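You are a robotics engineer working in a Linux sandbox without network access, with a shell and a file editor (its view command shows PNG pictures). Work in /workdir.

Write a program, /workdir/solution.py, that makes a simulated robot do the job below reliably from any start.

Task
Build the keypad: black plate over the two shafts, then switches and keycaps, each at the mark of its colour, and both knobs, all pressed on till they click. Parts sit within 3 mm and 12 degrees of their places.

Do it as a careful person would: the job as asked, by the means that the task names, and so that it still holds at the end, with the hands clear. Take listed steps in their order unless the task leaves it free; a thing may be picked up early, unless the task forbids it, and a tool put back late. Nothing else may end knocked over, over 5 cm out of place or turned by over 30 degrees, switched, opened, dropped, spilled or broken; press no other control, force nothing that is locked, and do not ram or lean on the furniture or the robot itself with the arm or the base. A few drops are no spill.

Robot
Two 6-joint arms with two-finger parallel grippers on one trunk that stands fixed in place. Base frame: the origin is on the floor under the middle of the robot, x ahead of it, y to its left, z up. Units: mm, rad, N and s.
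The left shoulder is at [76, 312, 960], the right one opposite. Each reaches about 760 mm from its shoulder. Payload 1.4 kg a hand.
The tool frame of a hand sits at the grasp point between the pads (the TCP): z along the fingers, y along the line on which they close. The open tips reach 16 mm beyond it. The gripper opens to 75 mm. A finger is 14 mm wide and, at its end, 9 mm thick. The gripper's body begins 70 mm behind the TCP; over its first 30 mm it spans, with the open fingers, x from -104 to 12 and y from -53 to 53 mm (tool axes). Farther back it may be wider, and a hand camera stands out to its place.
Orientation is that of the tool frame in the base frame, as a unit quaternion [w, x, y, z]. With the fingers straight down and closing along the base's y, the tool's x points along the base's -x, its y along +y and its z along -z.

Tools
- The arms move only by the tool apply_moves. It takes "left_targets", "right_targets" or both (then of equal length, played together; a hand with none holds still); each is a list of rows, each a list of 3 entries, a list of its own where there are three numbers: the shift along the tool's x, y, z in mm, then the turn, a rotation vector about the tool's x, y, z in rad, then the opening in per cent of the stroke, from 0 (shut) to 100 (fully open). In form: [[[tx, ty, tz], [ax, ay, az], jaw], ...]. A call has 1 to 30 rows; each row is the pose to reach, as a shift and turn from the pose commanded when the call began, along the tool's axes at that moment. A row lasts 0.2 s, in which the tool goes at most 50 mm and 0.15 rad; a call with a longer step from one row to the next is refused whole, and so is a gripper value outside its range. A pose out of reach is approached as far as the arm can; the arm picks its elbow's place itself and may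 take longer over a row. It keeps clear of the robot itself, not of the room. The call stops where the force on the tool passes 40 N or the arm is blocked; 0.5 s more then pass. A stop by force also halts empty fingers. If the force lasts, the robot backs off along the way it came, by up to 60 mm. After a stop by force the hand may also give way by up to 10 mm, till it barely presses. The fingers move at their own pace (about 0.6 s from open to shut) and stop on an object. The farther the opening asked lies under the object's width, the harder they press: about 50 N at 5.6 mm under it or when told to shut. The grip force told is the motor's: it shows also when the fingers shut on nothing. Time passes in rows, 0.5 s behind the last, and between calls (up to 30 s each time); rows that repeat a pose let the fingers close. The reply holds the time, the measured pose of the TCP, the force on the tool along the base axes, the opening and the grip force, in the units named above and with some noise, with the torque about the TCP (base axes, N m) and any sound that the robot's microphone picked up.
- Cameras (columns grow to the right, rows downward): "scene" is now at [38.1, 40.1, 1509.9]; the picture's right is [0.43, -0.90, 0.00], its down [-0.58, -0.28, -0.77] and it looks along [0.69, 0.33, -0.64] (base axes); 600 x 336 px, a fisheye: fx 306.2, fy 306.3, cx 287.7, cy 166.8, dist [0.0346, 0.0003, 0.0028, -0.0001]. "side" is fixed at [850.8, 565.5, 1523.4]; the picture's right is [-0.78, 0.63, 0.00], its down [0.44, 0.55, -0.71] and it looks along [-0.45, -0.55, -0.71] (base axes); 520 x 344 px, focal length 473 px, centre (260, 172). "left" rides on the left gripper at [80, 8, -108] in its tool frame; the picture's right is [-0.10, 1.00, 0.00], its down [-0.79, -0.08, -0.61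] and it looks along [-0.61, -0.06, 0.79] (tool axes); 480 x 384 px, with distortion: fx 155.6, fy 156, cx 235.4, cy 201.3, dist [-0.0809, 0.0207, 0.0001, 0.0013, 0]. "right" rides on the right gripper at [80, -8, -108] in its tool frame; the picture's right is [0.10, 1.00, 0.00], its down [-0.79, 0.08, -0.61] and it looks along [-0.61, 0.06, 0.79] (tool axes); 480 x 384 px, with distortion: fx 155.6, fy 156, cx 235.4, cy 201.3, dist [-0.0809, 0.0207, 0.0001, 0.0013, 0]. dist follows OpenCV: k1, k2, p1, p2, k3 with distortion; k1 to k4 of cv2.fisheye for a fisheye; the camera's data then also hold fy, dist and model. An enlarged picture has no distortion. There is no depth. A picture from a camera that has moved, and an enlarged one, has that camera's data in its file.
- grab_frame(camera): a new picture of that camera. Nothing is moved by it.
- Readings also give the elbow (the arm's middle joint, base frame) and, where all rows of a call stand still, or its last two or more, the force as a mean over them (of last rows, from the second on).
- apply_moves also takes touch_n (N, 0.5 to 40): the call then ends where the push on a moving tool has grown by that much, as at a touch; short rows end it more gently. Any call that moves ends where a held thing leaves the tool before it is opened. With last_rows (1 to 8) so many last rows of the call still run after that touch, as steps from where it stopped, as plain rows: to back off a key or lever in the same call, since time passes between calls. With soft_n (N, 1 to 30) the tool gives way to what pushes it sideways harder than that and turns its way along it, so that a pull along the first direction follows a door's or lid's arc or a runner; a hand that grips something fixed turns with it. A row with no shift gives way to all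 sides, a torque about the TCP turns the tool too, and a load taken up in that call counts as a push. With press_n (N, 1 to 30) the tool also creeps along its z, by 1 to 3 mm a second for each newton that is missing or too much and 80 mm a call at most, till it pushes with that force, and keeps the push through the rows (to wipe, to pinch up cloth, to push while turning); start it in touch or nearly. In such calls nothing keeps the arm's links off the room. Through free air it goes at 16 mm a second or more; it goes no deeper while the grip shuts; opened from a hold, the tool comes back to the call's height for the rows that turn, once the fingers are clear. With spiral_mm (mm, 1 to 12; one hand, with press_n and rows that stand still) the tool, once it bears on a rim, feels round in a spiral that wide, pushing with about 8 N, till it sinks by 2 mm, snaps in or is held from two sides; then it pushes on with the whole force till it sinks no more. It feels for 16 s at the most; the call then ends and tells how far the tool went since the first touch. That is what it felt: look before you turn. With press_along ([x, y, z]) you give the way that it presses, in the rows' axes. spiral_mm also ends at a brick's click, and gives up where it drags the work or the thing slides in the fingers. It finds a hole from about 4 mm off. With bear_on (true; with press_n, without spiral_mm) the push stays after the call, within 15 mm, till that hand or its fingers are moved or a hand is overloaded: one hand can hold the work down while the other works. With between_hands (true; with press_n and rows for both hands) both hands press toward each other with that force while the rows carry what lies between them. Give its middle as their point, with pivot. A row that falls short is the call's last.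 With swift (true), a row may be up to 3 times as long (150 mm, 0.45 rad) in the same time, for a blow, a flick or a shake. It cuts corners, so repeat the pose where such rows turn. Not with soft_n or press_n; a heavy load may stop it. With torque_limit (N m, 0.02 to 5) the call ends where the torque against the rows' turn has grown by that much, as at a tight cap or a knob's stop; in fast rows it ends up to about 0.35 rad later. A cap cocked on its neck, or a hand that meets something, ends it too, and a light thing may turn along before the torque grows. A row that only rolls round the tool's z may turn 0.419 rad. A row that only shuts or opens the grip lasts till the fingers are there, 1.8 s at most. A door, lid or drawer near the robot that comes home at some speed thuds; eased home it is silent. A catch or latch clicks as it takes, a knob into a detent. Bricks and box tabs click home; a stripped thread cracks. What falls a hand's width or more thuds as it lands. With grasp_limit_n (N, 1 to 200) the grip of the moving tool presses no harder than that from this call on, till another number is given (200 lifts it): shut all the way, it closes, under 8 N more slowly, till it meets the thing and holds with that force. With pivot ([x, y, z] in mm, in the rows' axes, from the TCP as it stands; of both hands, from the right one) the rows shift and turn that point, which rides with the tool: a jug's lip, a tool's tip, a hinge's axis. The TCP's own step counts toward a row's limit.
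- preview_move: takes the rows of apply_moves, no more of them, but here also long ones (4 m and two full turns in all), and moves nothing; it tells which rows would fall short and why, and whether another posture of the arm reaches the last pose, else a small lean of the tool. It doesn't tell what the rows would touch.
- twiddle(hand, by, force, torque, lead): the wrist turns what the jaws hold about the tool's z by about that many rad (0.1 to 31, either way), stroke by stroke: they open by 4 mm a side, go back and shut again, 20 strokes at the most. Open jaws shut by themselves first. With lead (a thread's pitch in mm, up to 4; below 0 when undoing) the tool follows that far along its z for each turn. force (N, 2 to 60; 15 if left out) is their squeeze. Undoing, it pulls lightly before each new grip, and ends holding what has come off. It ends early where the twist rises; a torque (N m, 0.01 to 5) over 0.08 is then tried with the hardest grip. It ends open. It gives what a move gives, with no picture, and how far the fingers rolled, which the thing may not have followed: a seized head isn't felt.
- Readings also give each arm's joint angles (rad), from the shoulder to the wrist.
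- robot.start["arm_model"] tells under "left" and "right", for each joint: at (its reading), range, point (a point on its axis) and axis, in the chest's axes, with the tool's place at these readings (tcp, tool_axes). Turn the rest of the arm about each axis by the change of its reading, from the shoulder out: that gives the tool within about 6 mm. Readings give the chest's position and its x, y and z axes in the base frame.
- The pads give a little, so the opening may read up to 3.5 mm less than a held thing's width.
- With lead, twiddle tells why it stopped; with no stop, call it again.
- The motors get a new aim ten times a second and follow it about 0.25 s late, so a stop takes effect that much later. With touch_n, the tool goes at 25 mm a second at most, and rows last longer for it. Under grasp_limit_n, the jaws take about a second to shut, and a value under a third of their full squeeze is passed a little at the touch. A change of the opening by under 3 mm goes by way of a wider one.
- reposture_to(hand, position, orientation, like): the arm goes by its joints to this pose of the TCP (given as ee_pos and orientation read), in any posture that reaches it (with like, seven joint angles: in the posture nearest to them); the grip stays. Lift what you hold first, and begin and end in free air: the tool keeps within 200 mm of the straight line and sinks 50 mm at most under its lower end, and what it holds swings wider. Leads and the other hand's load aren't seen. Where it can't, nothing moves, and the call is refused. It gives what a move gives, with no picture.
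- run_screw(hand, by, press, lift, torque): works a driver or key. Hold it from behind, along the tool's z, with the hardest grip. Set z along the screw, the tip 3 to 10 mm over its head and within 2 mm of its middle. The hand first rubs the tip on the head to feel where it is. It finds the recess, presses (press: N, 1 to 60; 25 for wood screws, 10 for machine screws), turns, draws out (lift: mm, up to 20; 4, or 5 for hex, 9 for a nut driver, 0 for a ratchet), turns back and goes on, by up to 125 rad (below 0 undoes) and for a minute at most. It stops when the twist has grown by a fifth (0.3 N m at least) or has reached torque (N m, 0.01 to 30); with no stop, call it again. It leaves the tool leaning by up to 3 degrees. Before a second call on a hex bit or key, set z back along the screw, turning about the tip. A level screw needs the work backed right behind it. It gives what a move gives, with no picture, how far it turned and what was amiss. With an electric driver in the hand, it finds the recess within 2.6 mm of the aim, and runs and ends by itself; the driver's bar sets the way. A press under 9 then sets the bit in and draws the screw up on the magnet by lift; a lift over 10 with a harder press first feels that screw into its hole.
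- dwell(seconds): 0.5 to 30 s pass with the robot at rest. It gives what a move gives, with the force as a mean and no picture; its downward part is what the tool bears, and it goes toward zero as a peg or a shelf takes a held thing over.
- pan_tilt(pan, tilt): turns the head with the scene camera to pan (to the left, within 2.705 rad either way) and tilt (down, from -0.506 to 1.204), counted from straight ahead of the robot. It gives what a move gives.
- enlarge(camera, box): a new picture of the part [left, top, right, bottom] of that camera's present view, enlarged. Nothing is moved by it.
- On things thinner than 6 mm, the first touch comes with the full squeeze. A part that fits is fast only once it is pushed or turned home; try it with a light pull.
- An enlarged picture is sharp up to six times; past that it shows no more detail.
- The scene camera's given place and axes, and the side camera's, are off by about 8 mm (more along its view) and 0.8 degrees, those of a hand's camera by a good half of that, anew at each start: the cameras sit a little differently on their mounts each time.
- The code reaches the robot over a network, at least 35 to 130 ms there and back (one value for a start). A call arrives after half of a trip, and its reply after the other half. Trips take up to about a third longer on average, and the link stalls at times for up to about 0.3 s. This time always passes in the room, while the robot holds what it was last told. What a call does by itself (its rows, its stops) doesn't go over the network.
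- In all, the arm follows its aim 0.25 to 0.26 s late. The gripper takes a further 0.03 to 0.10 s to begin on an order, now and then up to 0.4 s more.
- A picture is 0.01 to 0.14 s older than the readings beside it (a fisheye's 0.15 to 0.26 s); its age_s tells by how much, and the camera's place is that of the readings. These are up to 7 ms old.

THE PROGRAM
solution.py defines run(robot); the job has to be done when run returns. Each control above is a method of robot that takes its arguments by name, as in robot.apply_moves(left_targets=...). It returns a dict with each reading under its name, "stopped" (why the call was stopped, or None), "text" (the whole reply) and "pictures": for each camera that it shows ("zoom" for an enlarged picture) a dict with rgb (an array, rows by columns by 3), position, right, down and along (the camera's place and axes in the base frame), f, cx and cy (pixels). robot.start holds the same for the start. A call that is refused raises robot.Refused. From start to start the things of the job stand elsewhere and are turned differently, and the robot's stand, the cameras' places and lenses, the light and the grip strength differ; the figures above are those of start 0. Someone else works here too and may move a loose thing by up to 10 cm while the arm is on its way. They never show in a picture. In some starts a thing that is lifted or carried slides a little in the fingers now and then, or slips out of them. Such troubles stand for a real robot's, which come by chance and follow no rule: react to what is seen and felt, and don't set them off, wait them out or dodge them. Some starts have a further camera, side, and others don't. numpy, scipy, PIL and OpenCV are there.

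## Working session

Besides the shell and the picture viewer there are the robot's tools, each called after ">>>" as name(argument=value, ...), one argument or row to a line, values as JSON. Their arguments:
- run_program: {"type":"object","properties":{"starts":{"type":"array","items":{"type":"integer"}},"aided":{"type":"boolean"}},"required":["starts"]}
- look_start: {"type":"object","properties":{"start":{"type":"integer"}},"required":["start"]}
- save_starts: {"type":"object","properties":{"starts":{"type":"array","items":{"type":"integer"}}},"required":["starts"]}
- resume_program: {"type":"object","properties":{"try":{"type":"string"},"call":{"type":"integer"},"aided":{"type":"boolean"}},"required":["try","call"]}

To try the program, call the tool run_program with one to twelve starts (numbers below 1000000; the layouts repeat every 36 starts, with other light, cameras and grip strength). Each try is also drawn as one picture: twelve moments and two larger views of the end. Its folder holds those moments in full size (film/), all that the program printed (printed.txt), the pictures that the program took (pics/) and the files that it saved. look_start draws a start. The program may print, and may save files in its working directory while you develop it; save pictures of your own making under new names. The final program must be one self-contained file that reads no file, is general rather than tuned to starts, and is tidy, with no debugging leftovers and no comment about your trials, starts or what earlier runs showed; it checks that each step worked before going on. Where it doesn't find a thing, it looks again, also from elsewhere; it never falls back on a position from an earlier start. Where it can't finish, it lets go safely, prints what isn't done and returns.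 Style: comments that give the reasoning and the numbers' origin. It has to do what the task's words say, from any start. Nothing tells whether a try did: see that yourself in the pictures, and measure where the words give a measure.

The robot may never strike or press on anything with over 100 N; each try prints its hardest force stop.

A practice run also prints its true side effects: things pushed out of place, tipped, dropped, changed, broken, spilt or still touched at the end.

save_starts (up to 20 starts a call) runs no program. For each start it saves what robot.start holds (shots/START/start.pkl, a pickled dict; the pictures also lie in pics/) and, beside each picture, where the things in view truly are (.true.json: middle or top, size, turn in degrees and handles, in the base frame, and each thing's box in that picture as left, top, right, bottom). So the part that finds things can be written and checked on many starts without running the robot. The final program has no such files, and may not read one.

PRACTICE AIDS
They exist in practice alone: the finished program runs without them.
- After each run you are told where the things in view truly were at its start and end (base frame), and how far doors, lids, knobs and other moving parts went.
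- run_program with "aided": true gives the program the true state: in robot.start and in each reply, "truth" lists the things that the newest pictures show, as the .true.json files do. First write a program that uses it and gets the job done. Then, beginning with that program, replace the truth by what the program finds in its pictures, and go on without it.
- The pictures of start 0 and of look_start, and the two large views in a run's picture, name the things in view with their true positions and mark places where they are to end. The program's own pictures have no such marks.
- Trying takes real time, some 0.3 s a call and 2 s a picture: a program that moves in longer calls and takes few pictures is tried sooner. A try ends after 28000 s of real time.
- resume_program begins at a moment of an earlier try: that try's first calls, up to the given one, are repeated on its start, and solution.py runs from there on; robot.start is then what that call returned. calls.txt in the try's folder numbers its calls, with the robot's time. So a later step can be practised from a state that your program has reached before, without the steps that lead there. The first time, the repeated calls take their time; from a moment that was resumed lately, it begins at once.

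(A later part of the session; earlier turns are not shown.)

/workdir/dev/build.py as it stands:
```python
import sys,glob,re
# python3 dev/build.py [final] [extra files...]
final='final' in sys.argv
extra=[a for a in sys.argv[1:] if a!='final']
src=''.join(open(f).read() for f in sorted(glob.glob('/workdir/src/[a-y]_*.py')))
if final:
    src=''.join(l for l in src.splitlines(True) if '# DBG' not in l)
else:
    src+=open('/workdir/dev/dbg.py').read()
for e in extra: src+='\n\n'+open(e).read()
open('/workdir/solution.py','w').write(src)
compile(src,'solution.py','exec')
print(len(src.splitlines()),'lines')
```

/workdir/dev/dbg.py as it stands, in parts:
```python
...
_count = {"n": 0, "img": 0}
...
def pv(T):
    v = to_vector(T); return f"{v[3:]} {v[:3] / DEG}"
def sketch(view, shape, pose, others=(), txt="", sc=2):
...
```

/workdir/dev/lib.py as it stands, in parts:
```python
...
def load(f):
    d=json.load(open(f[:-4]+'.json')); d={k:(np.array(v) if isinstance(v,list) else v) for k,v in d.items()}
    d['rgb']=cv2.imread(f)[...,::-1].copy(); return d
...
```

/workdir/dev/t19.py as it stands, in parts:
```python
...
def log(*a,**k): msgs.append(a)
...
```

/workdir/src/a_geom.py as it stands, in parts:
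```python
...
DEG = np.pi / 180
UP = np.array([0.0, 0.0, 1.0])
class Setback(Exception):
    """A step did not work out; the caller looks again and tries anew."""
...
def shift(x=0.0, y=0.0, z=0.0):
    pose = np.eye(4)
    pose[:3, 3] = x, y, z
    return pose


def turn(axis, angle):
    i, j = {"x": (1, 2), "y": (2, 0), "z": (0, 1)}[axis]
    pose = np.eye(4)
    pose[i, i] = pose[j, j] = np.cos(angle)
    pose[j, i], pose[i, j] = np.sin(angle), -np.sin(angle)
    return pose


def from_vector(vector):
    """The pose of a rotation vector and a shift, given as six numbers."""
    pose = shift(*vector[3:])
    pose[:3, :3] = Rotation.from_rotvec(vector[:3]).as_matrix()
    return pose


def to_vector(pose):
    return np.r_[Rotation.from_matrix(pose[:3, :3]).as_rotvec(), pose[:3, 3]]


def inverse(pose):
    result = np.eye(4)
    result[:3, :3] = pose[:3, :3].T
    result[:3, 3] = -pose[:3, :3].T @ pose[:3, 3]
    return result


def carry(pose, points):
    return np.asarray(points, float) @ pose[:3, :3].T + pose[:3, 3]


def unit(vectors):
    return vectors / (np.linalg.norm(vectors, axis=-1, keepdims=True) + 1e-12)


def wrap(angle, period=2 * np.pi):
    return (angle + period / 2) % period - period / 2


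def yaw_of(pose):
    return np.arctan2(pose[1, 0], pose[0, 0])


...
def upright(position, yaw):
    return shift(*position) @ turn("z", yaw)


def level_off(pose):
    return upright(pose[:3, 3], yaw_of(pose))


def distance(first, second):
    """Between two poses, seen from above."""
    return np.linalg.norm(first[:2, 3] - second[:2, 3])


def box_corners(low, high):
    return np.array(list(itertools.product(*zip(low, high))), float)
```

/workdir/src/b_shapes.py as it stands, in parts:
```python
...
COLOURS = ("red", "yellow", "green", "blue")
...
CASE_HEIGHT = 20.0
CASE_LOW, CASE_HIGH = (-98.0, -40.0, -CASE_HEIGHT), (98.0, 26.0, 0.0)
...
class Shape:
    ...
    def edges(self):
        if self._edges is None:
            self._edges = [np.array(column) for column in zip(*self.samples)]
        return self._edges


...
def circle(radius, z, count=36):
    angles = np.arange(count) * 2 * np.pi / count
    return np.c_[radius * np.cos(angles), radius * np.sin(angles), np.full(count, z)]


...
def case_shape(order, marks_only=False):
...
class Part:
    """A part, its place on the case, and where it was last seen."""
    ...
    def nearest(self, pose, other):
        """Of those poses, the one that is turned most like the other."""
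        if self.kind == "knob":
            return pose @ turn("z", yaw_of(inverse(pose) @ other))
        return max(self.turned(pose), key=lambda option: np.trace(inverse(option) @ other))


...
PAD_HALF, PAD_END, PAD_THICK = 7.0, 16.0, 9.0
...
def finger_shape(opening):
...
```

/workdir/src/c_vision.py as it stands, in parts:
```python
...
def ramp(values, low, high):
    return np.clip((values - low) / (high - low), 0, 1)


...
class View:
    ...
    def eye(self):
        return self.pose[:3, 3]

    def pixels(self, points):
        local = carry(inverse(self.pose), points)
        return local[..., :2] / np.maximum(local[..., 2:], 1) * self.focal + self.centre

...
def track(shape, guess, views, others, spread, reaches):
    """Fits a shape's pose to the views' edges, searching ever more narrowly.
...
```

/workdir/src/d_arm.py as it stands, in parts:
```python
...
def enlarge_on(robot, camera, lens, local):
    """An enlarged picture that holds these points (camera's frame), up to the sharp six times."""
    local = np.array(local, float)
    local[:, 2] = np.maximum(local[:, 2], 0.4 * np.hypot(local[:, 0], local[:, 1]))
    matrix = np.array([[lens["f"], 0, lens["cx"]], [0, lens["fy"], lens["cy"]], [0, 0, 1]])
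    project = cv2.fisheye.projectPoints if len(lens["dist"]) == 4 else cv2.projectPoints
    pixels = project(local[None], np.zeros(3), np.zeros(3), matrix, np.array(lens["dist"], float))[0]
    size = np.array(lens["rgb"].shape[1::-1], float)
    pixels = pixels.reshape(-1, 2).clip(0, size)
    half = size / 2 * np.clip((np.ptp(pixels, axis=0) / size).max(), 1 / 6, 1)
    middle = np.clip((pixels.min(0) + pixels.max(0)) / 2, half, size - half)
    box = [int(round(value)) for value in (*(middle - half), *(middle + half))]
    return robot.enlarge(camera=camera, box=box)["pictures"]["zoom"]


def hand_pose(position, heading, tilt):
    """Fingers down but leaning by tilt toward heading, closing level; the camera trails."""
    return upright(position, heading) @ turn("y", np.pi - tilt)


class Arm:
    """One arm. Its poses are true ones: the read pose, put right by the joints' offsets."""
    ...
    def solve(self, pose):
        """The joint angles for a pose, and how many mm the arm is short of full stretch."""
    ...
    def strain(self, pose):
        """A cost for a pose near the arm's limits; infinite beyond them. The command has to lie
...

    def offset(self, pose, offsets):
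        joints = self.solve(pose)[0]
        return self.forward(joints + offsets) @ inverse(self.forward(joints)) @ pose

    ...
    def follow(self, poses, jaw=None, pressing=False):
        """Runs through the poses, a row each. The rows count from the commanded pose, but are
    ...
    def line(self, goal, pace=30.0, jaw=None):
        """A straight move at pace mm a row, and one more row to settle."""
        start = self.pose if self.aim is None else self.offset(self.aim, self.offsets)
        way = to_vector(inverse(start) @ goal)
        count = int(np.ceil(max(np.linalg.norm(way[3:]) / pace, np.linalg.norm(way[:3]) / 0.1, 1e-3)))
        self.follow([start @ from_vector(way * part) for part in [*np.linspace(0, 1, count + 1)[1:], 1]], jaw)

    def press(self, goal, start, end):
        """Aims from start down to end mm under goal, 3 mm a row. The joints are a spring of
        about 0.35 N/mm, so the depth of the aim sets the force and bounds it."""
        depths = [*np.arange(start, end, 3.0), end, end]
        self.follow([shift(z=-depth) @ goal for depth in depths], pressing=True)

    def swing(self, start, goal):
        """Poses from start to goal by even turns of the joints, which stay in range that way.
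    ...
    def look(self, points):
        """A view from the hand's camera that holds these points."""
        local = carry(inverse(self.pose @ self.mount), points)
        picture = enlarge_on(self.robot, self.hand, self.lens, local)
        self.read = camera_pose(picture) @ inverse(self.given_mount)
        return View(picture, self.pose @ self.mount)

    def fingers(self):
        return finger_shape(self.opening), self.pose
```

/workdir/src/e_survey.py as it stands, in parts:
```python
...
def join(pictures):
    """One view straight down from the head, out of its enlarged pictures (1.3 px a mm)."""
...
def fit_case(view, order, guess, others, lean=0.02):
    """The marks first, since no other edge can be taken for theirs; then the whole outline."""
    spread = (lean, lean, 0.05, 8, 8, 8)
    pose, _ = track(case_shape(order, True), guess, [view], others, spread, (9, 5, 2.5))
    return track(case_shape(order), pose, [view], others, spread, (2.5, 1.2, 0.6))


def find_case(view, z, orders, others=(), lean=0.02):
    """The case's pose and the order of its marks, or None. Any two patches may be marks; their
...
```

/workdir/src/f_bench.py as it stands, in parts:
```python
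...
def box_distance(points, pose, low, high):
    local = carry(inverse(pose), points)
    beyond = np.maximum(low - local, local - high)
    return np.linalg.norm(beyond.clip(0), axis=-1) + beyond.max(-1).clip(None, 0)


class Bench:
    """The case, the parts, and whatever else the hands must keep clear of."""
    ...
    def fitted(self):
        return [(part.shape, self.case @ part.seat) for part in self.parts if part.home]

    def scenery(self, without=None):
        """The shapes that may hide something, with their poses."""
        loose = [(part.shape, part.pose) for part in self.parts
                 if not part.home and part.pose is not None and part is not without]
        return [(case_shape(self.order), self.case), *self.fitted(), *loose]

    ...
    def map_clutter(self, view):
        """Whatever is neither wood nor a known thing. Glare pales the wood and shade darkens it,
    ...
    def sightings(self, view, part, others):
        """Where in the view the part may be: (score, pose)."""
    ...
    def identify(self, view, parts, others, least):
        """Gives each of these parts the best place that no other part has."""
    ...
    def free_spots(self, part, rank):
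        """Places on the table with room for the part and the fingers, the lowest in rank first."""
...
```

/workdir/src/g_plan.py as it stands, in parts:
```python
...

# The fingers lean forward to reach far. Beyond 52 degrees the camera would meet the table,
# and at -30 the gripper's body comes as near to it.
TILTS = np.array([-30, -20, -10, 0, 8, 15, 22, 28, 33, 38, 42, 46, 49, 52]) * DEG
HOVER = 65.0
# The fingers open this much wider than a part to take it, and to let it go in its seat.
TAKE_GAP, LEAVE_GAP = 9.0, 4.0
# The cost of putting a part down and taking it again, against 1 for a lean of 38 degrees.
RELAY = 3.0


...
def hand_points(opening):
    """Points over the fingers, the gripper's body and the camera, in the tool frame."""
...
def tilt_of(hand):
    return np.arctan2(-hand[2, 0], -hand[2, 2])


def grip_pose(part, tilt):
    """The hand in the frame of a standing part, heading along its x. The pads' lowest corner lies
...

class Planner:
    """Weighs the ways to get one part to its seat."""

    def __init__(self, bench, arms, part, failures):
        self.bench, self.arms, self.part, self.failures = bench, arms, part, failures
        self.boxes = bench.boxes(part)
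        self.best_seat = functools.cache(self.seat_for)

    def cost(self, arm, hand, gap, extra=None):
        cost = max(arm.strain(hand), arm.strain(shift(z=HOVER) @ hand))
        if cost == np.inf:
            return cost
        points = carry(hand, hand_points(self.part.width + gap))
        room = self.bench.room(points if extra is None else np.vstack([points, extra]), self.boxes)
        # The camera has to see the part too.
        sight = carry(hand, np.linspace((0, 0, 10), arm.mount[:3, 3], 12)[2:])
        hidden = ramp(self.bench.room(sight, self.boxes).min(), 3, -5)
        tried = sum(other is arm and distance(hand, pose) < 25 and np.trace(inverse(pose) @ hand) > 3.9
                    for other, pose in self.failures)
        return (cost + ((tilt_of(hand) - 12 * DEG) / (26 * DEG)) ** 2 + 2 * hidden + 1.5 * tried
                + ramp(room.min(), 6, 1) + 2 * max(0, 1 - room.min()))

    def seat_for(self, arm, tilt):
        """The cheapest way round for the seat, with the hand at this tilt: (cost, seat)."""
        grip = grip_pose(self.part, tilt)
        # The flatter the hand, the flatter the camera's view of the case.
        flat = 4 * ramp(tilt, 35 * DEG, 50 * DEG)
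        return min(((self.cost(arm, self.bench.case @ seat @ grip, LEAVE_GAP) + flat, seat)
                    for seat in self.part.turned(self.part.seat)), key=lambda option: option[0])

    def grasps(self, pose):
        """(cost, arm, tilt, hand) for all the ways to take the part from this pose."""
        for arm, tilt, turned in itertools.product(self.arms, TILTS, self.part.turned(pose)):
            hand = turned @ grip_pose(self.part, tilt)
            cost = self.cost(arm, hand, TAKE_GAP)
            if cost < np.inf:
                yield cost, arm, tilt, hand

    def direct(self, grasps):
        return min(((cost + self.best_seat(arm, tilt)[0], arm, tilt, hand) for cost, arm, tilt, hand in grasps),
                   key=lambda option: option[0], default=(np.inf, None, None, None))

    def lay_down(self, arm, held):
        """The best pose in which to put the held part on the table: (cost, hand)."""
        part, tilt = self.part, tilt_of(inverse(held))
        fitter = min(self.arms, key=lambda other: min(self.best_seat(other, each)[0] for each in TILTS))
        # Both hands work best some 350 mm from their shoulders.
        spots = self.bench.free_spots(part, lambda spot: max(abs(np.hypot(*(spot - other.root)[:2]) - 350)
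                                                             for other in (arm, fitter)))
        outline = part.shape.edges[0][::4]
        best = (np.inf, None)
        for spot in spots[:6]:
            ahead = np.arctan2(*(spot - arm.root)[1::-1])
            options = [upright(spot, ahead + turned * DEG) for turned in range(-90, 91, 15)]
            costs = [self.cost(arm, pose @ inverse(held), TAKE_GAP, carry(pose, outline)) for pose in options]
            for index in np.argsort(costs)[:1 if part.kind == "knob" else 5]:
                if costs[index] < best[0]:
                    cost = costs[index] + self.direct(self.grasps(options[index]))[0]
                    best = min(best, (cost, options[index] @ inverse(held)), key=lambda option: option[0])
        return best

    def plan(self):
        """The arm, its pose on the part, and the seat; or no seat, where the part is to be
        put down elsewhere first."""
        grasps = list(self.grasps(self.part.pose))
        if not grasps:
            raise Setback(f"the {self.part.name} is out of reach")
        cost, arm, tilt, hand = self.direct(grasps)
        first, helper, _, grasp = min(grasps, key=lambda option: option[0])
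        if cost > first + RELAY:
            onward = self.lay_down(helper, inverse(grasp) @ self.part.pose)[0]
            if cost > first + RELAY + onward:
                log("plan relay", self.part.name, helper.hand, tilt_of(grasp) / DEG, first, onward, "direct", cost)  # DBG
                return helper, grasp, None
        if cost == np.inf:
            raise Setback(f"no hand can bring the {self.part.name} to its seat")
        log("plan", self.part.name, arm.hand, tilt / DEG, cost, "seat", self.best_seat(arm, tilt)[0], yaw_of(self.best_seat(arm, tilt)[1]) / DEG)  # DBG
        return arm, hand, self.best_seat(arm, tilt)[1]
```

```bash
cd /workdir; python3 - <<'EOF'
s=open('src/g_plan.py').read()
s=s.replace("42, 46, 49, 52])","42, 46, 49, 52, 54])").replace("Beyond 52 degrees","Beyond 54 degrees")
s=s.replace('''HOVER = 65.0
''','')
i=s.index('class Planner:')
s=s[:i]+'''class Planner:
    """Weighs the ways to get one part to its seat."""

    def __init__(self, bench, arms, part, failures):
        self.bench, self.arms, self.part, self.failures = bench, arms, part, failures
        self.boxes = bench.boxes(part)
        self.best_seat = functools.cache(self.seat_for)

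    def cost(self, arm, hand, opening, boxes, load=np.zeros((0, 3))):
        cost = max(arm.strain(hand), arm.strain(shift(z=15) @ hand))
        if cost == np.inf:
            return cost
        room = self.bench.room(np.vstack([carry(hand, hand_points(opening)), load]), boxes).min()
        # The camera has to see the part too.
        sight = carry(hand, np.linspace((0, 0, 10), arm.mount[:3, 3], 12)[2:])
        hidden = ramp(self.bench.room(sight, boxes).min(), 3, -5)
        tried = sum(other is arm and distance(hand, pose) < 25 and np.trace(inverse(pose) @ hand) > 3.9
                    for other, pose in self.failures)
        return (cost + ((tilt_of(hand) - 12 * DEG) / (26 * DEG)) ** 2 + 2 * hidden + 1.5 * tried
                + ramp(room, 6, 1) + 2 * max(0, 1 - room))

    def seat_for(self, arm, tilt):
        """The cheapest pose for the part at its seat, with the hand at this tilt: (cost, seat)."""
        part, case = self.part, self.bench.case
        # Here the fingertips are meant to come close to the case and the plate.
        boxes = [box for box in self.boxes if box[2][0] < 80 or box is BEAM]
        boxes.append((case, CASE_LOW, np.subtract(CASE_HIGH, (0, 0, 8))))
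        # The flatter the hand, the flatter the camera's view of the case.
        flat = 4 * ramp(tilt, 35 * DEG, 50 * DEG)
        seats = [(0, seat) for seat in part.turned(part.seat)]
        if part.kind == "plate":
            # Its holes are 4 mm wider than the shafts, so it also goes on with one edge raised.
            seats += [(1.5, seat @ shift(z=5) @ turn("x", side * LEAN)) for _, seat in seats for side in (-1, 1)]
        grip = grip_pose(part, tilt)
        return min(((extra + flat + self.cost(arm, case @ seat @ grip, part.width + LEAVE_GAP, boxes), seat)
                    for extra, seat in seats), key=lambda option: option[0])

    def grasps(self, pose, skew=0.0, lean=0.0):
        """(cost, arm, tilt, hand) for the ways to take the part from this pose. With skew or lean
        the pads are not square to its sides; leaning, they go lower, so that both bear."""
        part = self.part
        askew = shift(z=-part.width / 2 * abs(np.sin(lean))) @ turn("z", skew) @ turn("x", lean)
        opening = part.width * (np.cos(skew) + abs(np.sin(skew))) + TAKE_GAP
        for tilt, turned in itertools.product(TILTS, part.turned(pose)):
            hand = turned @ askew @ grip_pose(part, tilt)
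            for arm in self.arms:
                cost = self.cost(arm, hand, opening, self.boxes) + 1.5 * (skew != 0) + 1.5 * (lean != 0)
                if cost < np.inf:
                    yield cost, arm, tilt, hand

    def direct(self, grasps):
        return min(((cost + self.best_seat(arm, tilt)[0], arm, tilt, hand) for cost, arm, tilt, hand in grasps),
                   key=lambda option: option[0], default=(np.inf, None, None, None))

    def lay_down(self, arm, held):
        """The best pose in which to put the held part on the table: (cost, hand)."""
        part = self.part
        fitter = min(self.arms, key=lambda other: min(self.best_seat(other, tilt)[0] for tilt in TILTS))
        # Both hands work best some 350 mm from their shoulders.
        spots = self.bench.free_spots(part, lambda spot: max(abs(np.hypot(*(spot - other.root)[:2]) - 350)
                                                             for other in (arm, fitter)))
        best = (np.inf, None)
        for spot in spots[:6]:
            ahead = np.arctan2(*(spot - arm.root)[1::-1]) + yaw_of(level_off(held))
            poses = [upright(spot, ahead + turned * DEG) for turned in range(-180, 180, 15)]
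            costs = [self.cost(arm, pose @ inverse(held), part.width + TAKE_GAP, self.boxes,
                               carry(pose, part.shape.edges[0][::4])) for pose in poses]
            for index in np.argsort(costs)[:1 if part.kind == "knob" else 4]:
                if costs[index] + 0.5 < best[0]:
                    cost = costs[index] + self.direct(self.grasps(poses[index]))[0]
                    best = min(best, (cost, poses[index] @ inverse(held)), key=lambda option: option[0])
        return best

    def plan(self):
        """The arm, its pose on the part, and the seat; or no seat, where the part is to be
        put down elsewhere first."""
        part = self.part
        grasps = list(self.grasps(part.pose))
        if part.kind == "plate":
            grasps += [grasp for side in (-1, 1) for grasp in self.grasps(part.pose, lean=side * LEAN)]
        cost, arm, tilt, hand = self.direct(grasps)
        if cost > RELAY:
            if part.turns == 4:
                grasps += [grasp for side in (-1, 1) for grasp in self.grasps(part.pose, skew=side * SKEW)]
            if not grasps:
                raise Setback(f"the {part.name} is out of reach")
            first, helper, _, grasp = min(grasps, key=lambda option: option[0])
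            if cost > first + RELAY:
                onward = self.lay_down(helper, inverse(grasp) @ part.pose)[0]
                if cost > first + RELAY + onward:
                    log("plan relay", part.name, helper.hand, tilt_of(grasp) / DEG, first, onward, "direct", cost)  # DBG
                    return helper, grasp, None
        if cost == np.inf:
            raise Setback(f"no hand can bring the {part.name} to its seat")
        log("plan", part.name, arm.hand, tilt / DEG, cost, "seat", self.best_seat(arm, tilt)[0], pv(self.best_seat(arm, tilt)[1]))  # DBG
        return arm, hand, self.best_seat(arm, tilt)[1]
'''
s=s.replace('''RELAY = 3.0
''','''RELAY = 2.5
# Friction holds a part in pads that are this far from square to it.
LEAN, SKEW = 10 * DEG, 20 * DEG
''')
s=s.replace(" + yaw_of(level_off(held))","")
open('src/g_plan.py','w').write(s)
EOF
cat > src/h_work.py <<'EOF'


# ------------------------------------------------------------------ the work

def surround(shape, pose, margin):
    return carry(pose, box_corners(shape.corners.min(0) - margin, shape.corners.max(0) + margin))


class Builder:
    def __init__(self, robot):
        self.robot = robot
        self.arms = [Arm(robot, "left"), Arm(robot, "right")]
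        self.bench = None
        self.head_error = np.eye(4)
        self.stale = True
        self.busy = set(self.arms)
        self.load = None
        self.failures = []

    # -------------------------------------------------------------- getting about

    def park(self, arm):
        """Out to the side and high, where it hides nothing and is in no one's way."""
        if arm in self.busy:
            goal = hand_pose((135, 580 * arm.side, arm.root[2] + 90), 75 * DEG * arm.side, 5 * DEG)
            self.travel(arm, goal, Arm.STROKE)
            self.busy.remove(arm)

    def travel(self, arm, goal, jaw=None):
        """Up, across and down. Across it goes with the TCP 95 mm over the table, which clears
        the case and the clutter, or higher where one end or the robot's beam calls for it."""
        for other in self.arms:
            if other is not arm and self.bench:
                self.park(other)
        self.busy.add(arm)
        start, goal = arm.pose, arm.within_reach(goal)
        height = max(start[2, 3], goal[2, 3], self.bench.level + 95 if self.bench else 0)
        while True:
            rise, fall = (arm.within_reach(shift(z=height - pose[2, 3]) @ pose) for pose in (start, goal))
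            across = arm.swing(rise, fall)
            if min(box_distance(carry(pose, hand_points(arm.STROKE)), *BEAM).min() for pose in across) > 15:
                break
            height += 20
        if height > start[2, 3] + 5:
            arm.line(rise, 20)
        arm.follow([*arm.swing(arm.pose, fall), fall], jaw)
        if height > goal[2, 3] + 5:
            arm.line(goal, 25)

    # -------------------------------------------------------------- looking

    def overview(self, pan):
        for arm in self.arms:
            self.park(arm)
        # At this tilt the picture holds all that the arms can reach; six boxes tile that part.
        self.robot.pan_tilt(pan=pan, tilt=1.1)
        view = join([self.robot.enlarge(camera="scene", box=[x, y, x + 160, y + 120])["pictures"]["zoom"]
                     for y in (40, 165) for x in (48, 208, 368)])
        view.pose = self.head_error @ view.pose
        return view

    def vantages(self):
        """Views from the hands, along the front of the beam and then farther out."""
        middle = self.bench.case[1, 3] if self.bench else 0
        for x, arm in itertools.product((270, 430), sorted(self.arms, key=lambda arm: -arm.side * middle)):
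            for side in (1, -1):
                height = self.bench.level + 170 if self.bench else arm.root[2]
                self.travel(arm, hand_pose((x, arm.root[1] + 60 * side, height), 75 * DEG * side, 0), Arm.STROKE)
                yield arm, arm.look(carry(arm.pose, box_corners((-80, -150, 170), (150, 150, 170))))

    def begin(self):
        """Finds the case, and through it the table's height and the errors of head and arm."""
        orders = list(itertools.permutations(COLOURS))
        # A table's top lies some 200 mm under the shoulders; the marks' spacing tells just where.
        guess = self.arms[0].root[2] - 200
        for pan in (0.0, 0.5, -0.5):
            view = self.overview(pan)
            if found := find_case(view, guess, orders):
                break
        else:
            view = None
            found = next(filter(None, (find_case(sight, guess, orders, [arm.fingers()], 0.1)
                                       for arm, sight in self.vantages())), None)
        if not found:
            raise Setback("the case is nowhere to be seen")
        bench = self.bench = Bench(*found)
        seen = bench.case
        self.calibrate(min(self.arms, key=lambda arm: np.linalg.norm(arm.root - seen[:3, 3])), 15)
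        bench.level = bench.case[2, 3] - CASE_HEIGHT
        # The head's picture is off by up to 3 cm; if by more, the case has been moved since.
        if view and distance(seen, bench.case) < 35:
            self.head_error = bench.case @ inverse(seen)
            view.pose = self.head_error @ view.pose
            self.survey(view)

    def survey(self, view=None):
        bench = self.bench
        view = view or self.overview(0.0)
        found = find_case(view, bench.case[2, 3], [bench.order], bench.fitted())
        if found and distance(found[0], bench.case) > 10:
            bench.case = upright((*found[0][:2, 3], bench.case[2, 3]), yaw_of(found[0]))
        loose = [part for part in bench.parts if not part.home]
        for part in loose:
            part.pose = None
        bench.identify(view, loose, [], 0.3)
        bench.map_clutter(view)
        self.stale = False
        show_map(bench, view)  # DBG

    def find(self, part):
        if self.stale or part.pose is None:
            self.survey()
        views = self.vantages()
        while part.pose is None:
            arm, view = next(views, (None, None))
            if not view:
                raise Setback(f"the {part.name} is nowhere to be seen")
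            self.bench.identify(view, [part], [arm.fingers()], 0.55)

    def in_the_way(self, arm):
        carried = [(self.load[1].shape, arm.pose @ self.load[2])] if self.load else []
        return [arm.fingers(), *carried]

    def see_case(self, arm, lean=0.02):
        """Measures the case from the hand as it stands, and returns the view."""
        bench = self.bench
        shape, guess = case_shape(bench.order), level_off(bench.case)
        view = arm.look(surround(shape, guess, 12 if arm.calibrated else 35))
        others = self.in_the_way(arm) + bench.fitted()
        pose, share = fit_case(view, bench.order, guess, others, lean)
        if share < 0.8:
            log("case lost", pv(pose), share, sketch(view, shape, pose, others))  # DBG
            found = find_case(view, guess[2, 3], [bench.order], others, lean)
            if not found:
                view = arm.look(surround(shape, guess, 120))
                found = find_case(view, guess[2, 3], [bench.order], others, lean)
            if not found:
                raise Setback("the case is not where it was")
            pose = found[0]
        log("case", pv(pose), share, sketch(view, shape, pose, others, sc=1))  # DBG
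        bench.case = pose
        return view

    def see_part(self, arm, part, guess, spread, reaches, others):
        view = arm.look(surround(part.shape, guess, 5))
        others = [arm.fingers(), *others]
        pose, share = track(part.shape, guess, [view], others, spread, reaches)
        log("part", part.name, pv(pose), "moved", pv(inverse(guess) @ pose), share, sketch(view, part.shape, pose, others, sc=1))  # DBG
        return pose, share

    # -------------------------------------------------------------- calibration

    def calibrate(self, arm, doubt):
        """The camera sits some 5 mm off its given place, and the wrist's joints read up to 6 degrees
        wrong. The fingertips show the first. The case shows the second: it stands level, and in one
        place (known to doubt mm), from whichever side it is seen."""
        bench, known = self.bench, level_off(self.bench.case)
        middle = carry(known, (0, -7, 0))
        outward = unit((middle - arm.root) * (1, 1, 0))
        sights, tips = [], (0, np.eye(4))
        for turned, tilt in ((0, 10), (0, 38), (-60, 10), (60, 10), (-30, 35), (30, 35)):
            heading = np.arctan2(outward[1], outward[0]) + turned * DEG
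            poses = (hand_pose(middle + (90 + 0.5 * back) * UP - back * outward, heading, tilt * DEG)
                     for back in range(0, 400, 20))
            pose = next((pose for pose in poses if arm.strain(pose) < 1), None)
            if pose is None or unit(carry(inverse(pose @ arm.mount), middle))[2] < np.cos(42 * DEG):
                continue
            self.travel(arm, pose, Arm.STROKE)
            if tips[0] < 0.95:
                tips = max(tips, arm.see_fingertips(), key=lambda fit: fit[0])
                arm.mount = tips[1] if tips[0] > 0.6 else arm.mount
            try:
                view = self.see_case(arm, 0.1)
            except Setback:
                continue
            sights.append((arm.read, inverse(view.pose) @ bench.case))
            bench.case, tweak, misfit = arm.fit_offsets(sights, known, doubt)
        if not sights or tips[0] < 0.6 or misfit > 5:
            arm.offsets, bench.case = np.zeros(6), known
            raise Setback(f"the {arm.hand} arm's views of the case do not agree")
        arm.mount = tweak @ arm.mount
        arm.calibrated = True

    # -------------------------------------------------------------- taking a part

    def spot(self, arm, part):
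        """Finds the part from above: where it was, or else anywhere within 12 cm of that."""
        bench = self.bench
        others = [arm.fingers(), *bench.scenery(part)]
        for margin in (30, 120):
            view = arm.look(surround(part.shape, part.pose, margin))
            seen = [(share - distance(pose, part.pose) / 400, pose)
                    for share, pose in bench.sightings(view, part, others) if share > 0.55
                    and all(distance(pose, other) > 13 for _, other in bench.scenery(part)[1:] if part.kind != "plate")]
            if seen:
                pose = max(seen, key=lambda sighting: sighting[0])[1]
                log("spot", part.name, pv(pose), "off", pose[:3, 3] - part.pose[:3, 3], [round(s[0], 2) for s in seen], sketch(view, part.shape, pose, others, sc=1))  # DBG
                return part.nearest(level_off(pose), part.pose)
            log("not spotted", part.name, [(round(q, 2), pv(T)) for q, T in bench.sightings(view, part, others)], sketch(view, part.shape, part.pose, others, sc=1))  # DBG
        bench.mistakes.append((part.name, part.pose))
        raise Setback(f"the {part.name} is not where it was seen")

    def take(self, arm, part, hand):
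        """Takes the part with the hand so placed; False if the part turns out to be elsewhere."""
        grip = inverse(part.pose) @ hand
        across = abs(carry(inverse(grip), part.shape.corners)[:, 1])
        opening = (part.width if part.kind == "knob" else 2 * across.max()) + TAKE_GAP
        self.travel(arm, shift(z=65) @ hand, opening)
        pose = self.spot(arm, part)
        moved = distance(pose, part.pose) > 15 or abs(yaw_of(inverse(pose) @ part.pose)) > 15 * DEG
        part.pose = pose
        if moved or arm.strain(pose @ grip) == np.inf:
            return False
        # Down in stages, with a look after each: the arm misses its aim by a few per cent of a move.
        for attempt, height in enumerate((20, 0, 0, 0, 0)):
            goal = arm.within_reach(shift(z=height) @ part.pose @ grip, 4)
            arm.line(goal, 10 if height else 5)
            pose, share = self.see_part(arm, part, part.pose, (0.01, 0.01, 0.1, 3, 3, 3), (4, 2, 1, 0.6),
                                        self.bench.scenery(part))
            if share < 0.45:
                raise Setback(f"the {part.name} was lost from sight")
            part.pose = part.nearest(level_off(pose), part.pose)
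            ahead, aside, high = (inverse(upright(arm.pose[:3, 3], yaw_of(arm.pose))) @ part.pose @ grip)[:3, 3]
            log("  take error", ahead, aside, high)  # DBG
            slack = 1 + 0.3 * attempt
            if not height and abs(ahead) < 1.8 * slack and abs(aside) < 1.8 * slack and abs(high) < 0.8 * slack:
                break
        else:
            raise Setback(f"the fingers do not get round the {part.name}")
        held = inverse(arm.pose) @ part.pose
        arm.grip(0)
        # The pads give by up to 3.5 mm.
        if not part.width - 4 < arm.opening < opening - TAKE_GAP + 2.5:
            arm.grip(opening)
            raise Setback(f"the fingers missed the {part.name}")
        # Closing, they push the part to the middle, and turn it square if it nearly was.
        centre = carry(held, (0, 0, part.middle))
        errors = to_vector(inverse(level_off(inverse(held))))[2], np.arcsin(held[1, 2])
        held = shift(y=-centre[1]) @ held
        askew = wrap(np.arctan2(-held[1, 0], held[1, 1]), 2 * np.pi / part.turns)
        if abs(askew) < SKEW / 2:
            held = held @ turn("z", askew)
        self.load, part.pose = (arm, part, held), None
        log("held0", pv(held))  # DBG
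        return True

    def see_load(self):
        """Measures the part in the fingers, where it may have slid."""
        arm, part, held = self.load
        if arm.opening < part.width - 4:
            self.load = None
            raise Setback(f"the {part.name} slipped out")
        roll = 0.1 if part.kind == "plate" else 0.01
        for spread, reaches in (((roll, 0.03, 0.02, 1.5, 0.5, 1.5), (2, 1, 0.6)),
                                ((roll, 0.2, 0.02, 4, 0.5, 4), (6, 4, 2, 1, 0.6))):
            pose, share = self.see_part(arm, part, arm.pose @ held, spread, reaches, self.bench.scenery())
            if share > 0.6:
                self.load = arm, part, inverse(arm.pose) @ pose
                return self.load[2]
        raise Setback(f"the {part.name} sits badly in the fingers")

    def let_go(self, gap):
        arm = self.load[0]
        arm.grip(arm.opening + gap + 1)
        self.load = None
        arm.line(arm.within_reach(shift(z=35) @ arm.pose), 10)

    def put_down(self):
        arm, part, held = self.load
        hand = Planner(self.bench, self.arms, part, self.failures).lay_down(arm, held)[1]
        if hand is None:
            raise Setback(f"there is no free place for the {part.name}")
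        self.travel(arm, shift(z=25) @ hand)
        arm.line(shift(z=6) @ hand, 8)
        # The table's height is known to 5 mm here, so the hand feels for it, and then eases off.
        arm.press(hand, -3, 10)
        hand[2, 3] = arm.pose[2, 3] + 0.5
        arm.line(hand, 5)
        part.pose = level_off(arm.pose @ held)
        self.let_go(TAKE_GAP)

    # -------------------------------------------------------------- fitting a part

    def place_for(self, part, seat, view, arm):
        """The seat in the base frame. The plate has 1 mm of play, and a switch goes by its hole."""
        bench = self.bench
        if part.kind != "switch":
            return bench.case @ seat
        others = [*self.in_the_way(arm), *bench.fitted()[1:]]
        plate, share = track(bench.plate.shape, bench.case, [view], others,
                             (0.001, 0.001, 0.01, 0.7, 0.7, 0.05), (2, 1, 0.6))
        log("  plate", pv(inverse(bench.case) @ plate), share)  # DBG
        return (plate if share > 0.5 else bench.case) @ seat

    def insert(self, seat):
        """Brings the held part to its seat and pushes it on; lets go only once it is on."""
        arm, part, held = self.load
        bench, clicks = self.bench, arm.clicks
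        self.travel(arm, shift(z=part.entry + 32) @ bench.case @ seat @ inverse(held))
        place = self.place_for(part, seat, self.see_case(arm), arm)
        # One camera is least sure along its line of sight, so later tries aim nearer and farther.
        for ahead in (0, 0, 1.2, -1.2, 2.4, -2.4, 0):
            arm.line(shift(z=part.entry + 14) @ place @ inverse(held), 8)
            held = self.see_load()
            place = self.place_for(part, seat, self.see_case(arm), arm)
            for _ in range(3):
                for height in (7, 2.5):
                    arm.line(shift(z=part.entry + height) @ place @ shift(ahead) @ inverse(held), 4)
                    place = self.place_for(part, seat, self.see_case(arm), arm)
                    miss = inverse(place @ shift(ahead)) @ arm.pose @ held
                    log("  MISS", part.name, pv(shift(z=-part.entry) @ miss))  # DBG
                if np.hypot(*miss[:2, 3]) < 1.3:
                    break
            goal = place @ shift(ahead) @ inverse(held)
            # 12 mm make about 4 N: enough to go in, too little to wrench the part if it has missed.
            arm.press(goal, -part.entry, 12)
            if arm.clicks == clicks:
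                self.see_case(arm)
                state = inverse(bench.case @ seat) @ arm.pose @ held
                log("  TOUCH", part.name, pv(state))  # DBG
                if state[2, 3] > part.entry - 2.5:
                    continue
                if part.kind != "plate":
                    arm.press(goal, 15, 30)
                if part.kind == "keycap" and arm.clicks == clicks:
                    continue
            self.see_case(arm)
            state = inverse(bench.case @ seat) @ arm.pose @ held
            log("  ON", part.name, pv(state), "clicks", arm.clicks - clicks)  # DBG
            arm.line(shift(z=max(state[2, 3], 0)) @ bench.case @ seat @ inverse(held), 6)
            self.let_go(LEAVE_GAP)
            return self.finish(arm, part, seat, clicks)
        raise Setback(f"the {part.name} does not go on")

    def finish(self, arm, part, seat, clicks):
        """Checks the part in its seat, and presses on it with shut fingers until it is home."""
        bench, heading, tilt = self.bench, yaw_of(arm.pose) + np.pi, tilt_of(arm.pose)
        top = part.shape.corners[:, 2].max()
        for depth in (25, 40, None):
            self.see_case(arm)
            place = part.nearest(bench.case @ part.seat, bench.case @ seat)
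            pose, share = self.see_part(arm, part, place, (0.02, 0.02, 0.02, 1, 1, 2), (4, 2, 1, 0.6),
                                        bench.scenery())
            error = inverse(place) @ pose
            log("  CHECK", part.name, pv(error), share, "clicks", arm.clicks - clicks)  # DBG
            clicked = arm.clicks > clicks
            if not clicked and (share < 0.4 or np.hypot(*error[:2, 3]) > 3):
                break
            # The plate has no catch; it is home when it lies flat after a push.
            if clicked or depth != 25 and error[2, 3] < (1.0 if part.kind == "plate" else 0.5):
                part.home = True
                return
            if depth:
                # The pads' lowest edge bears on the middle of the part's top.
                hand = hand_pose((0, 0, 0), heading, tilt)
                edge = np.copysign(PAD_HALF - 2, tilt) * ramp(abs(tilt), 0, 8 * DEG)
                hand[:3, 3] = carry(pose, (0, 0, top)) - carry(hand, (edge, 0, PAD_END))
                arm.line(shift(z=8) @ hand, 8, 0)
                arm.line(shift(z=2) @ hand, 3)
                arm.press(hand, 0, depth)
                self.see_case(arm); log("  TIPS", carry(inverse(bench.case) @ arm.pose, [(7, 0, 16), (-7, 0, 16)]).ravel())  # DBG
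                arm.line(arm.within_reach(shift(z=25) @ hand), 10)
        raise Setback(f"the {part.name} does not sit in its place")

    # -------------------------------------------------------------- the whole job

    def fit(self, part):
        self.find(part)
        for _ in range(8):
            arm, hand, seat = Planner(self.bench, self.arms, part, self.failures).plan()
            if not arm.calibrated:
                self.calibrate(arm, 5)
                continue
            try:
                if not self.take(arm, part, hand):
                    continue
            except Setback:
                self.failures.append((arm, hand))
                raise
            if seat is None:
                self.put_down()
            else:
                return self.insert(seat)
        raise Setback(f"the {part.name} does not come within reach")

    def recover(self):
        """Leaves the hands empty, and all places to be looked up anew."""
        self.stale = True
        if self.load and self.load[0].opening > self.load[1].width - 4:
            self.put_down()
        self.load = None

    def build(self):
        self.begin()
        for kind in Part.KINDS:
            for part in self.bench.parts * 3:
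                if part.kind == kind and not part.home:
                    try:
                        self.fit(part)
                    except Setback as setback:
                        log("SETBACK", part.name, str(setback)); print(part.name, "-", setback)  # DBG
                        self.recover()
        for arm in self.arms:
            self.park(arm)
        print("not done:", [part.name for part in self.bench.parts if not part.home])


def run(robot):
    Builder(robot).build()
EOF
python3 - <<'EOF'
s=open('/workdir/src/d_arm.py').read()
s=s.replace('''    def offset(self, pose, offsets):''','''    def within_reach(self, pose, margin=14):
        """The pose, drawn in toward the shoulder if the arm would be within margin mm of straight."""
        for _ in range(3):
            lacking = max(0, margin - self.solve(pose)[1])
            pose = shift(*lacking * unit((self.root - pose[:3, 3]) * (1, 1, 0))) @ pose
        return pose

    def offset(self, pose, offsets):''')
s+='''
    def see_fingertips(self):
        """The camera's place on the gripper as the open fingertips show it: (share, mount)."""
        view = self.look(carry(self.pose, box_corners((2, -55, -19), (8, 55, 18))))
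        tips, share = track(finger_shape(self.STROKE), self.pose, [view], [],
                            (0.002, 0.002, 0.008, 6, 6, 6), (9, 5, 2, 1, 0.6))
        log("tips", pv(inverse(self.pose) @ tips), share, sketch(view, finger_shape(75), tips, sc=1))  # DBG
        return share, inverse(tips) @ view.pose

    def fit_offsets(self, sights, known, doubt):
        """Fits the joints' offsets to sights of the case: (read pose, case in the camera's frame).
        Gives the case's pose, a small turn for the camera's mount, and the worst miss in mm."""
        def misses(x):
            case, tweak = upright(x[6:9], x[9]), from_vector(np.r_[x[10:], 0, 0, 0])
            return np.array([to_vector(inverse(case) @ self.offset(read, x[:6]) @ tweak @ self.mount @ seen)
                             for read, seen in sights])

        # A sight is good to 0.3 degrees and, as the arm bends, to 1.5 mm. The shoulder and elbow
        # read within a degree, the wrist within three, and the mount is turned by half a degree.
        expected = np.r_[np.zeros(6), known[:3, 3], yaw_of(known), 0, 0, 0]
        spread = np.r_[0.01, 0.015, 0.015, 0.05, 0.05, 0.05, doubt, doubt, doubt, doubt / 500, 0.008, 0.008, 0.008]
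        x = least_squares(lambda x: np.r_[(misses(x) / np.repeat((0.005, 1.5), 3)).ravel(), (x - expected) / spread],
                          expected, x_scale=spread).x
        self.offsets = x[:6]
        log("cal", x[:6] / DEG, x[6:9], x[9] / DEG, x[10:] / DEG, abs(misses(x)[:, 3:]).max(), abs(misses(x)[:, :3]).max() / DEG)  # DBG
        return upright(x[6:9], x[9]), from_vector(np.r_[x[10:], 0, 0, 0]), abs(misses(x)[:, 3:]).max()
'''
open('/workdir/src/d_arm.py','w').write(s)
s=open('/workdir/dev/dbg.py').read()
s+='''def keep(name, x):
    with open(name + ".pkl", "ab") as f: pickle.dump(x, f)
def show_map(bench, view):
    im = view.rgb.clip(0, 255).astype(np.uint8)[..., ::-1].copy()
    m = bench.clutter[1] < -1.5; im[m] = im[m] // 2 + np.array([100, 0, 100], np.uint8)
    for p in bench.parts:
        if p.pose is not None and not p.home:
            u = view.pixels(p.pose[:3, 3]).astype(int).tolist(); cv2.putText(im, p.name, (u[0] + 12, u[1]), 0, .6, (255, 255, 255), 1); cv2.circle(im, tuple(u), 2, (0, 255, 255), -1)
    _count["img"] += 1
    cv2.imwrite("fit_%03d.jpg" % _count["img"], im[100:, 100:-100]); log("map", _count["img"])
'''
open('/workdir/dev/dbg.py','w').write(s)
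s=open('/workdir/src/h_work.py').read()
s=s.replace('''        errors = to_vector(inverse(level_off(inverse(held))))[2], np.arcsin(held[1, 2])
''','')
open('/workdir/src/h_work.py','w').write(s)
EOF
python3 dev/build.py; python3 dev/t19.py 0 2 10 11 12 13 14 > /tmp/a.txt & python3 dev/t19.py 16 18 19 23 24 26 28 30 > /tmp/b.txt; wait; cat /tmp/a.txt /tmp/b.txt
```

```text
1458 lines
Traceback (most recent call last):
  File "/workdir/dev/t19.py", line 19, in <module>
    pl=Planner(b,arms,p,[]); arm,hand,seat=pl.plan(); m=msgs[-1]
                                           ~~~~~~~^^
  File "/workdir/src/g_plan.py", line 133, in plan
    log("plan", part.name, arm.hand, tilt / DEG, cost, "seat", self.best_seat(arm, tilt)[0], pv(self.best_seat(arm, tilt)[1]))  # DBG
                                                                                             ^^
NameError: name 'pv' is not defined. Did you mean: 'p'?
Traceback (most recent call last):
  File "/workdir/dev/t19.py", line 19, in <module>
    pl=Planner(b,arms,p,[]); arm,hand,seat=pl.plan(); m=msgs[-1]
                                           ~~~~~~~^^
  File "/workdir/src/g_plan.py", line 133, in plan
    log("plan", part.name, arm.hand, tilt / DEG, cost, "seat", self.best_seat(arm, tilt)[0], pv(self.best_seat(arm, tilt)[1]))  # DBG
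                                                                                             ^^
NameError: name 'pv' is not defined. Did you mean: 'p'?
```

>>> run_program(
  starts=[3],
  aided=true,
)

```text
start 3: the program crashed; ended at 127 s after 105 calls; force stops 0; side effects: kp plate is still touched; picture: runs/016_start3/film.png
truly, at the start (base frame, mm): keypad case middle [427.0, 67.0, 778.0], turned -87.0 degrees; black switch plate middle [291.0, 51.0, 774.0], turned -85.0 degrees; red key switch middle [344.0, 142.0, 771.0], turned 88.0 degrees; yellow key switch middle [445.0, 199.0, 771.0], turned 40.0 degrees; green key switch middle [319.0, 275.0, 771.0], turned 121.0 degrees; blue key switch middle [285.0, 204.0, 771.0], turned 35.0 degrees; red keycap middle [322.0, -87.0, 765.0], turned -130.0 degrees; yellow keycap middle [352.0, 43.0, 765.0], turned -90.0 degrees; green keycap middle [374.0, -137.0, 765.0], turned 15.0 degrees; blue keycap middle [555.0, -138.0, 765.0], turned -58.0 degrees; silver knob middle [492.0, -80.0, 768.0], turned 106.0 degrees; silver knob middle [409.0, -199.0, 768.0], turned 9.0 degrees; plate rest middle [291.0, 51.0, 766.0], turned -85.0 degrees; folded glasses middle [528.0, 70.0, 781.0], turned -86.0 degrees; glasses case middle [580.0, 250.0, 780.0], turned -80.0 degrees; power bank middle [615.0, -30.0, 772.0], turned -90.0 degrees
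truly, at the end (base frame, mm): keypad case middle [427.0, 67.0, 778.0], turned -87.0 degrees; black switch plate middle [441.0, 82.0, 846.0], turned 88.0 degrees; red key switch middle [344.0, 142.0, 771.0], turned 88.0 degrees; yellow key switch middle [445.0, 199.0, 771.0], turned 40.0 degrees; green key switch middle [319.0, 275.0, 771.0], turned 121.0 degrees; blue key switch middle [285.0, 204.0, 771.0], turned 35.0 degrees; red keycap middle [322.0, -87.0, 765.0], turned -130.0 degrees; yellow keycap middle [352.0, 43.0, 765.0], turned -90.0 degrees; green keycap middle [374.0, -137.0, 765.0], turned 15.0 degrees; blue keycap middle [555.0, -138.0, 765.0], turned -58.0 degrees; silver knob middle [492.0, -80.0, 768.0], turned 106.0 degrees; silver knob middle [409.0, -199.0, 768.0], turned 9.0 degrees; folded glasses middle [528.0, 70.0, 781.0], turned -86.0 degrees; plate rest middle [291.0, 51.0, 766.0], turned -85.0 degrees; power bank middle [615.0, -30.0, 772.0], turned -90.0 degrees; glasses case middle [580.0, 250.0, 780.0], turned -80.0 degrees
Traceback (most recent call last):
  File "solution.py", line 1420, in run
    Builder(robot).build()
    ~~~~~~~~~~~~~~~~~~~~^^
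  File "solution.py", line 1410, in build
    self.fit(part)
    ~~~~~~~~^^^^^^
  File "solution.py", line 1394, in fit
    return self.insert(seat)
           ~~~~~~~~~~~^^^^^^
  File "solution.py", line 1327, in insert
    arm.press(goal, -part.entry, 12)
    ~~~~~~~~~^^^^^^^^^^^^^^^^^^^^^^^
  File "solution.py", line 627, in press
    self.follow([shift(z=-depth) @ goal for depth in depths], pressing=True)
    ~~~~~~~~~~~^^^^^^^^^^^^^^^^^^^^^^^^^^^^^^^^^^^^^^^^^^^^^^^^^^^^^^^^^^^^^
  File "solution.py", line 608, in follow
    stopped = self.send([to_vector(inverse(origin) @ read) for read in rows])["stopped"]
              ~~~~~~~~~^^^^^^^^^^^^^^^^^^^^^^^^^^^^^^^^^^^^^^^^^^^^^^^^^^^^^^
  File "solution.py", line 595, in send
    reply = self.note(self.robot.apply_moves(**{f"{self.hand}_targets": rows}))
                      ~~~~~~~~~~~~~~~~~~~~~~^^^^^^^^^^^^^^^^^^^^^^^^^^^^^^^^^^
Refused: row 1 steps farther than a row can; nothing moved
```

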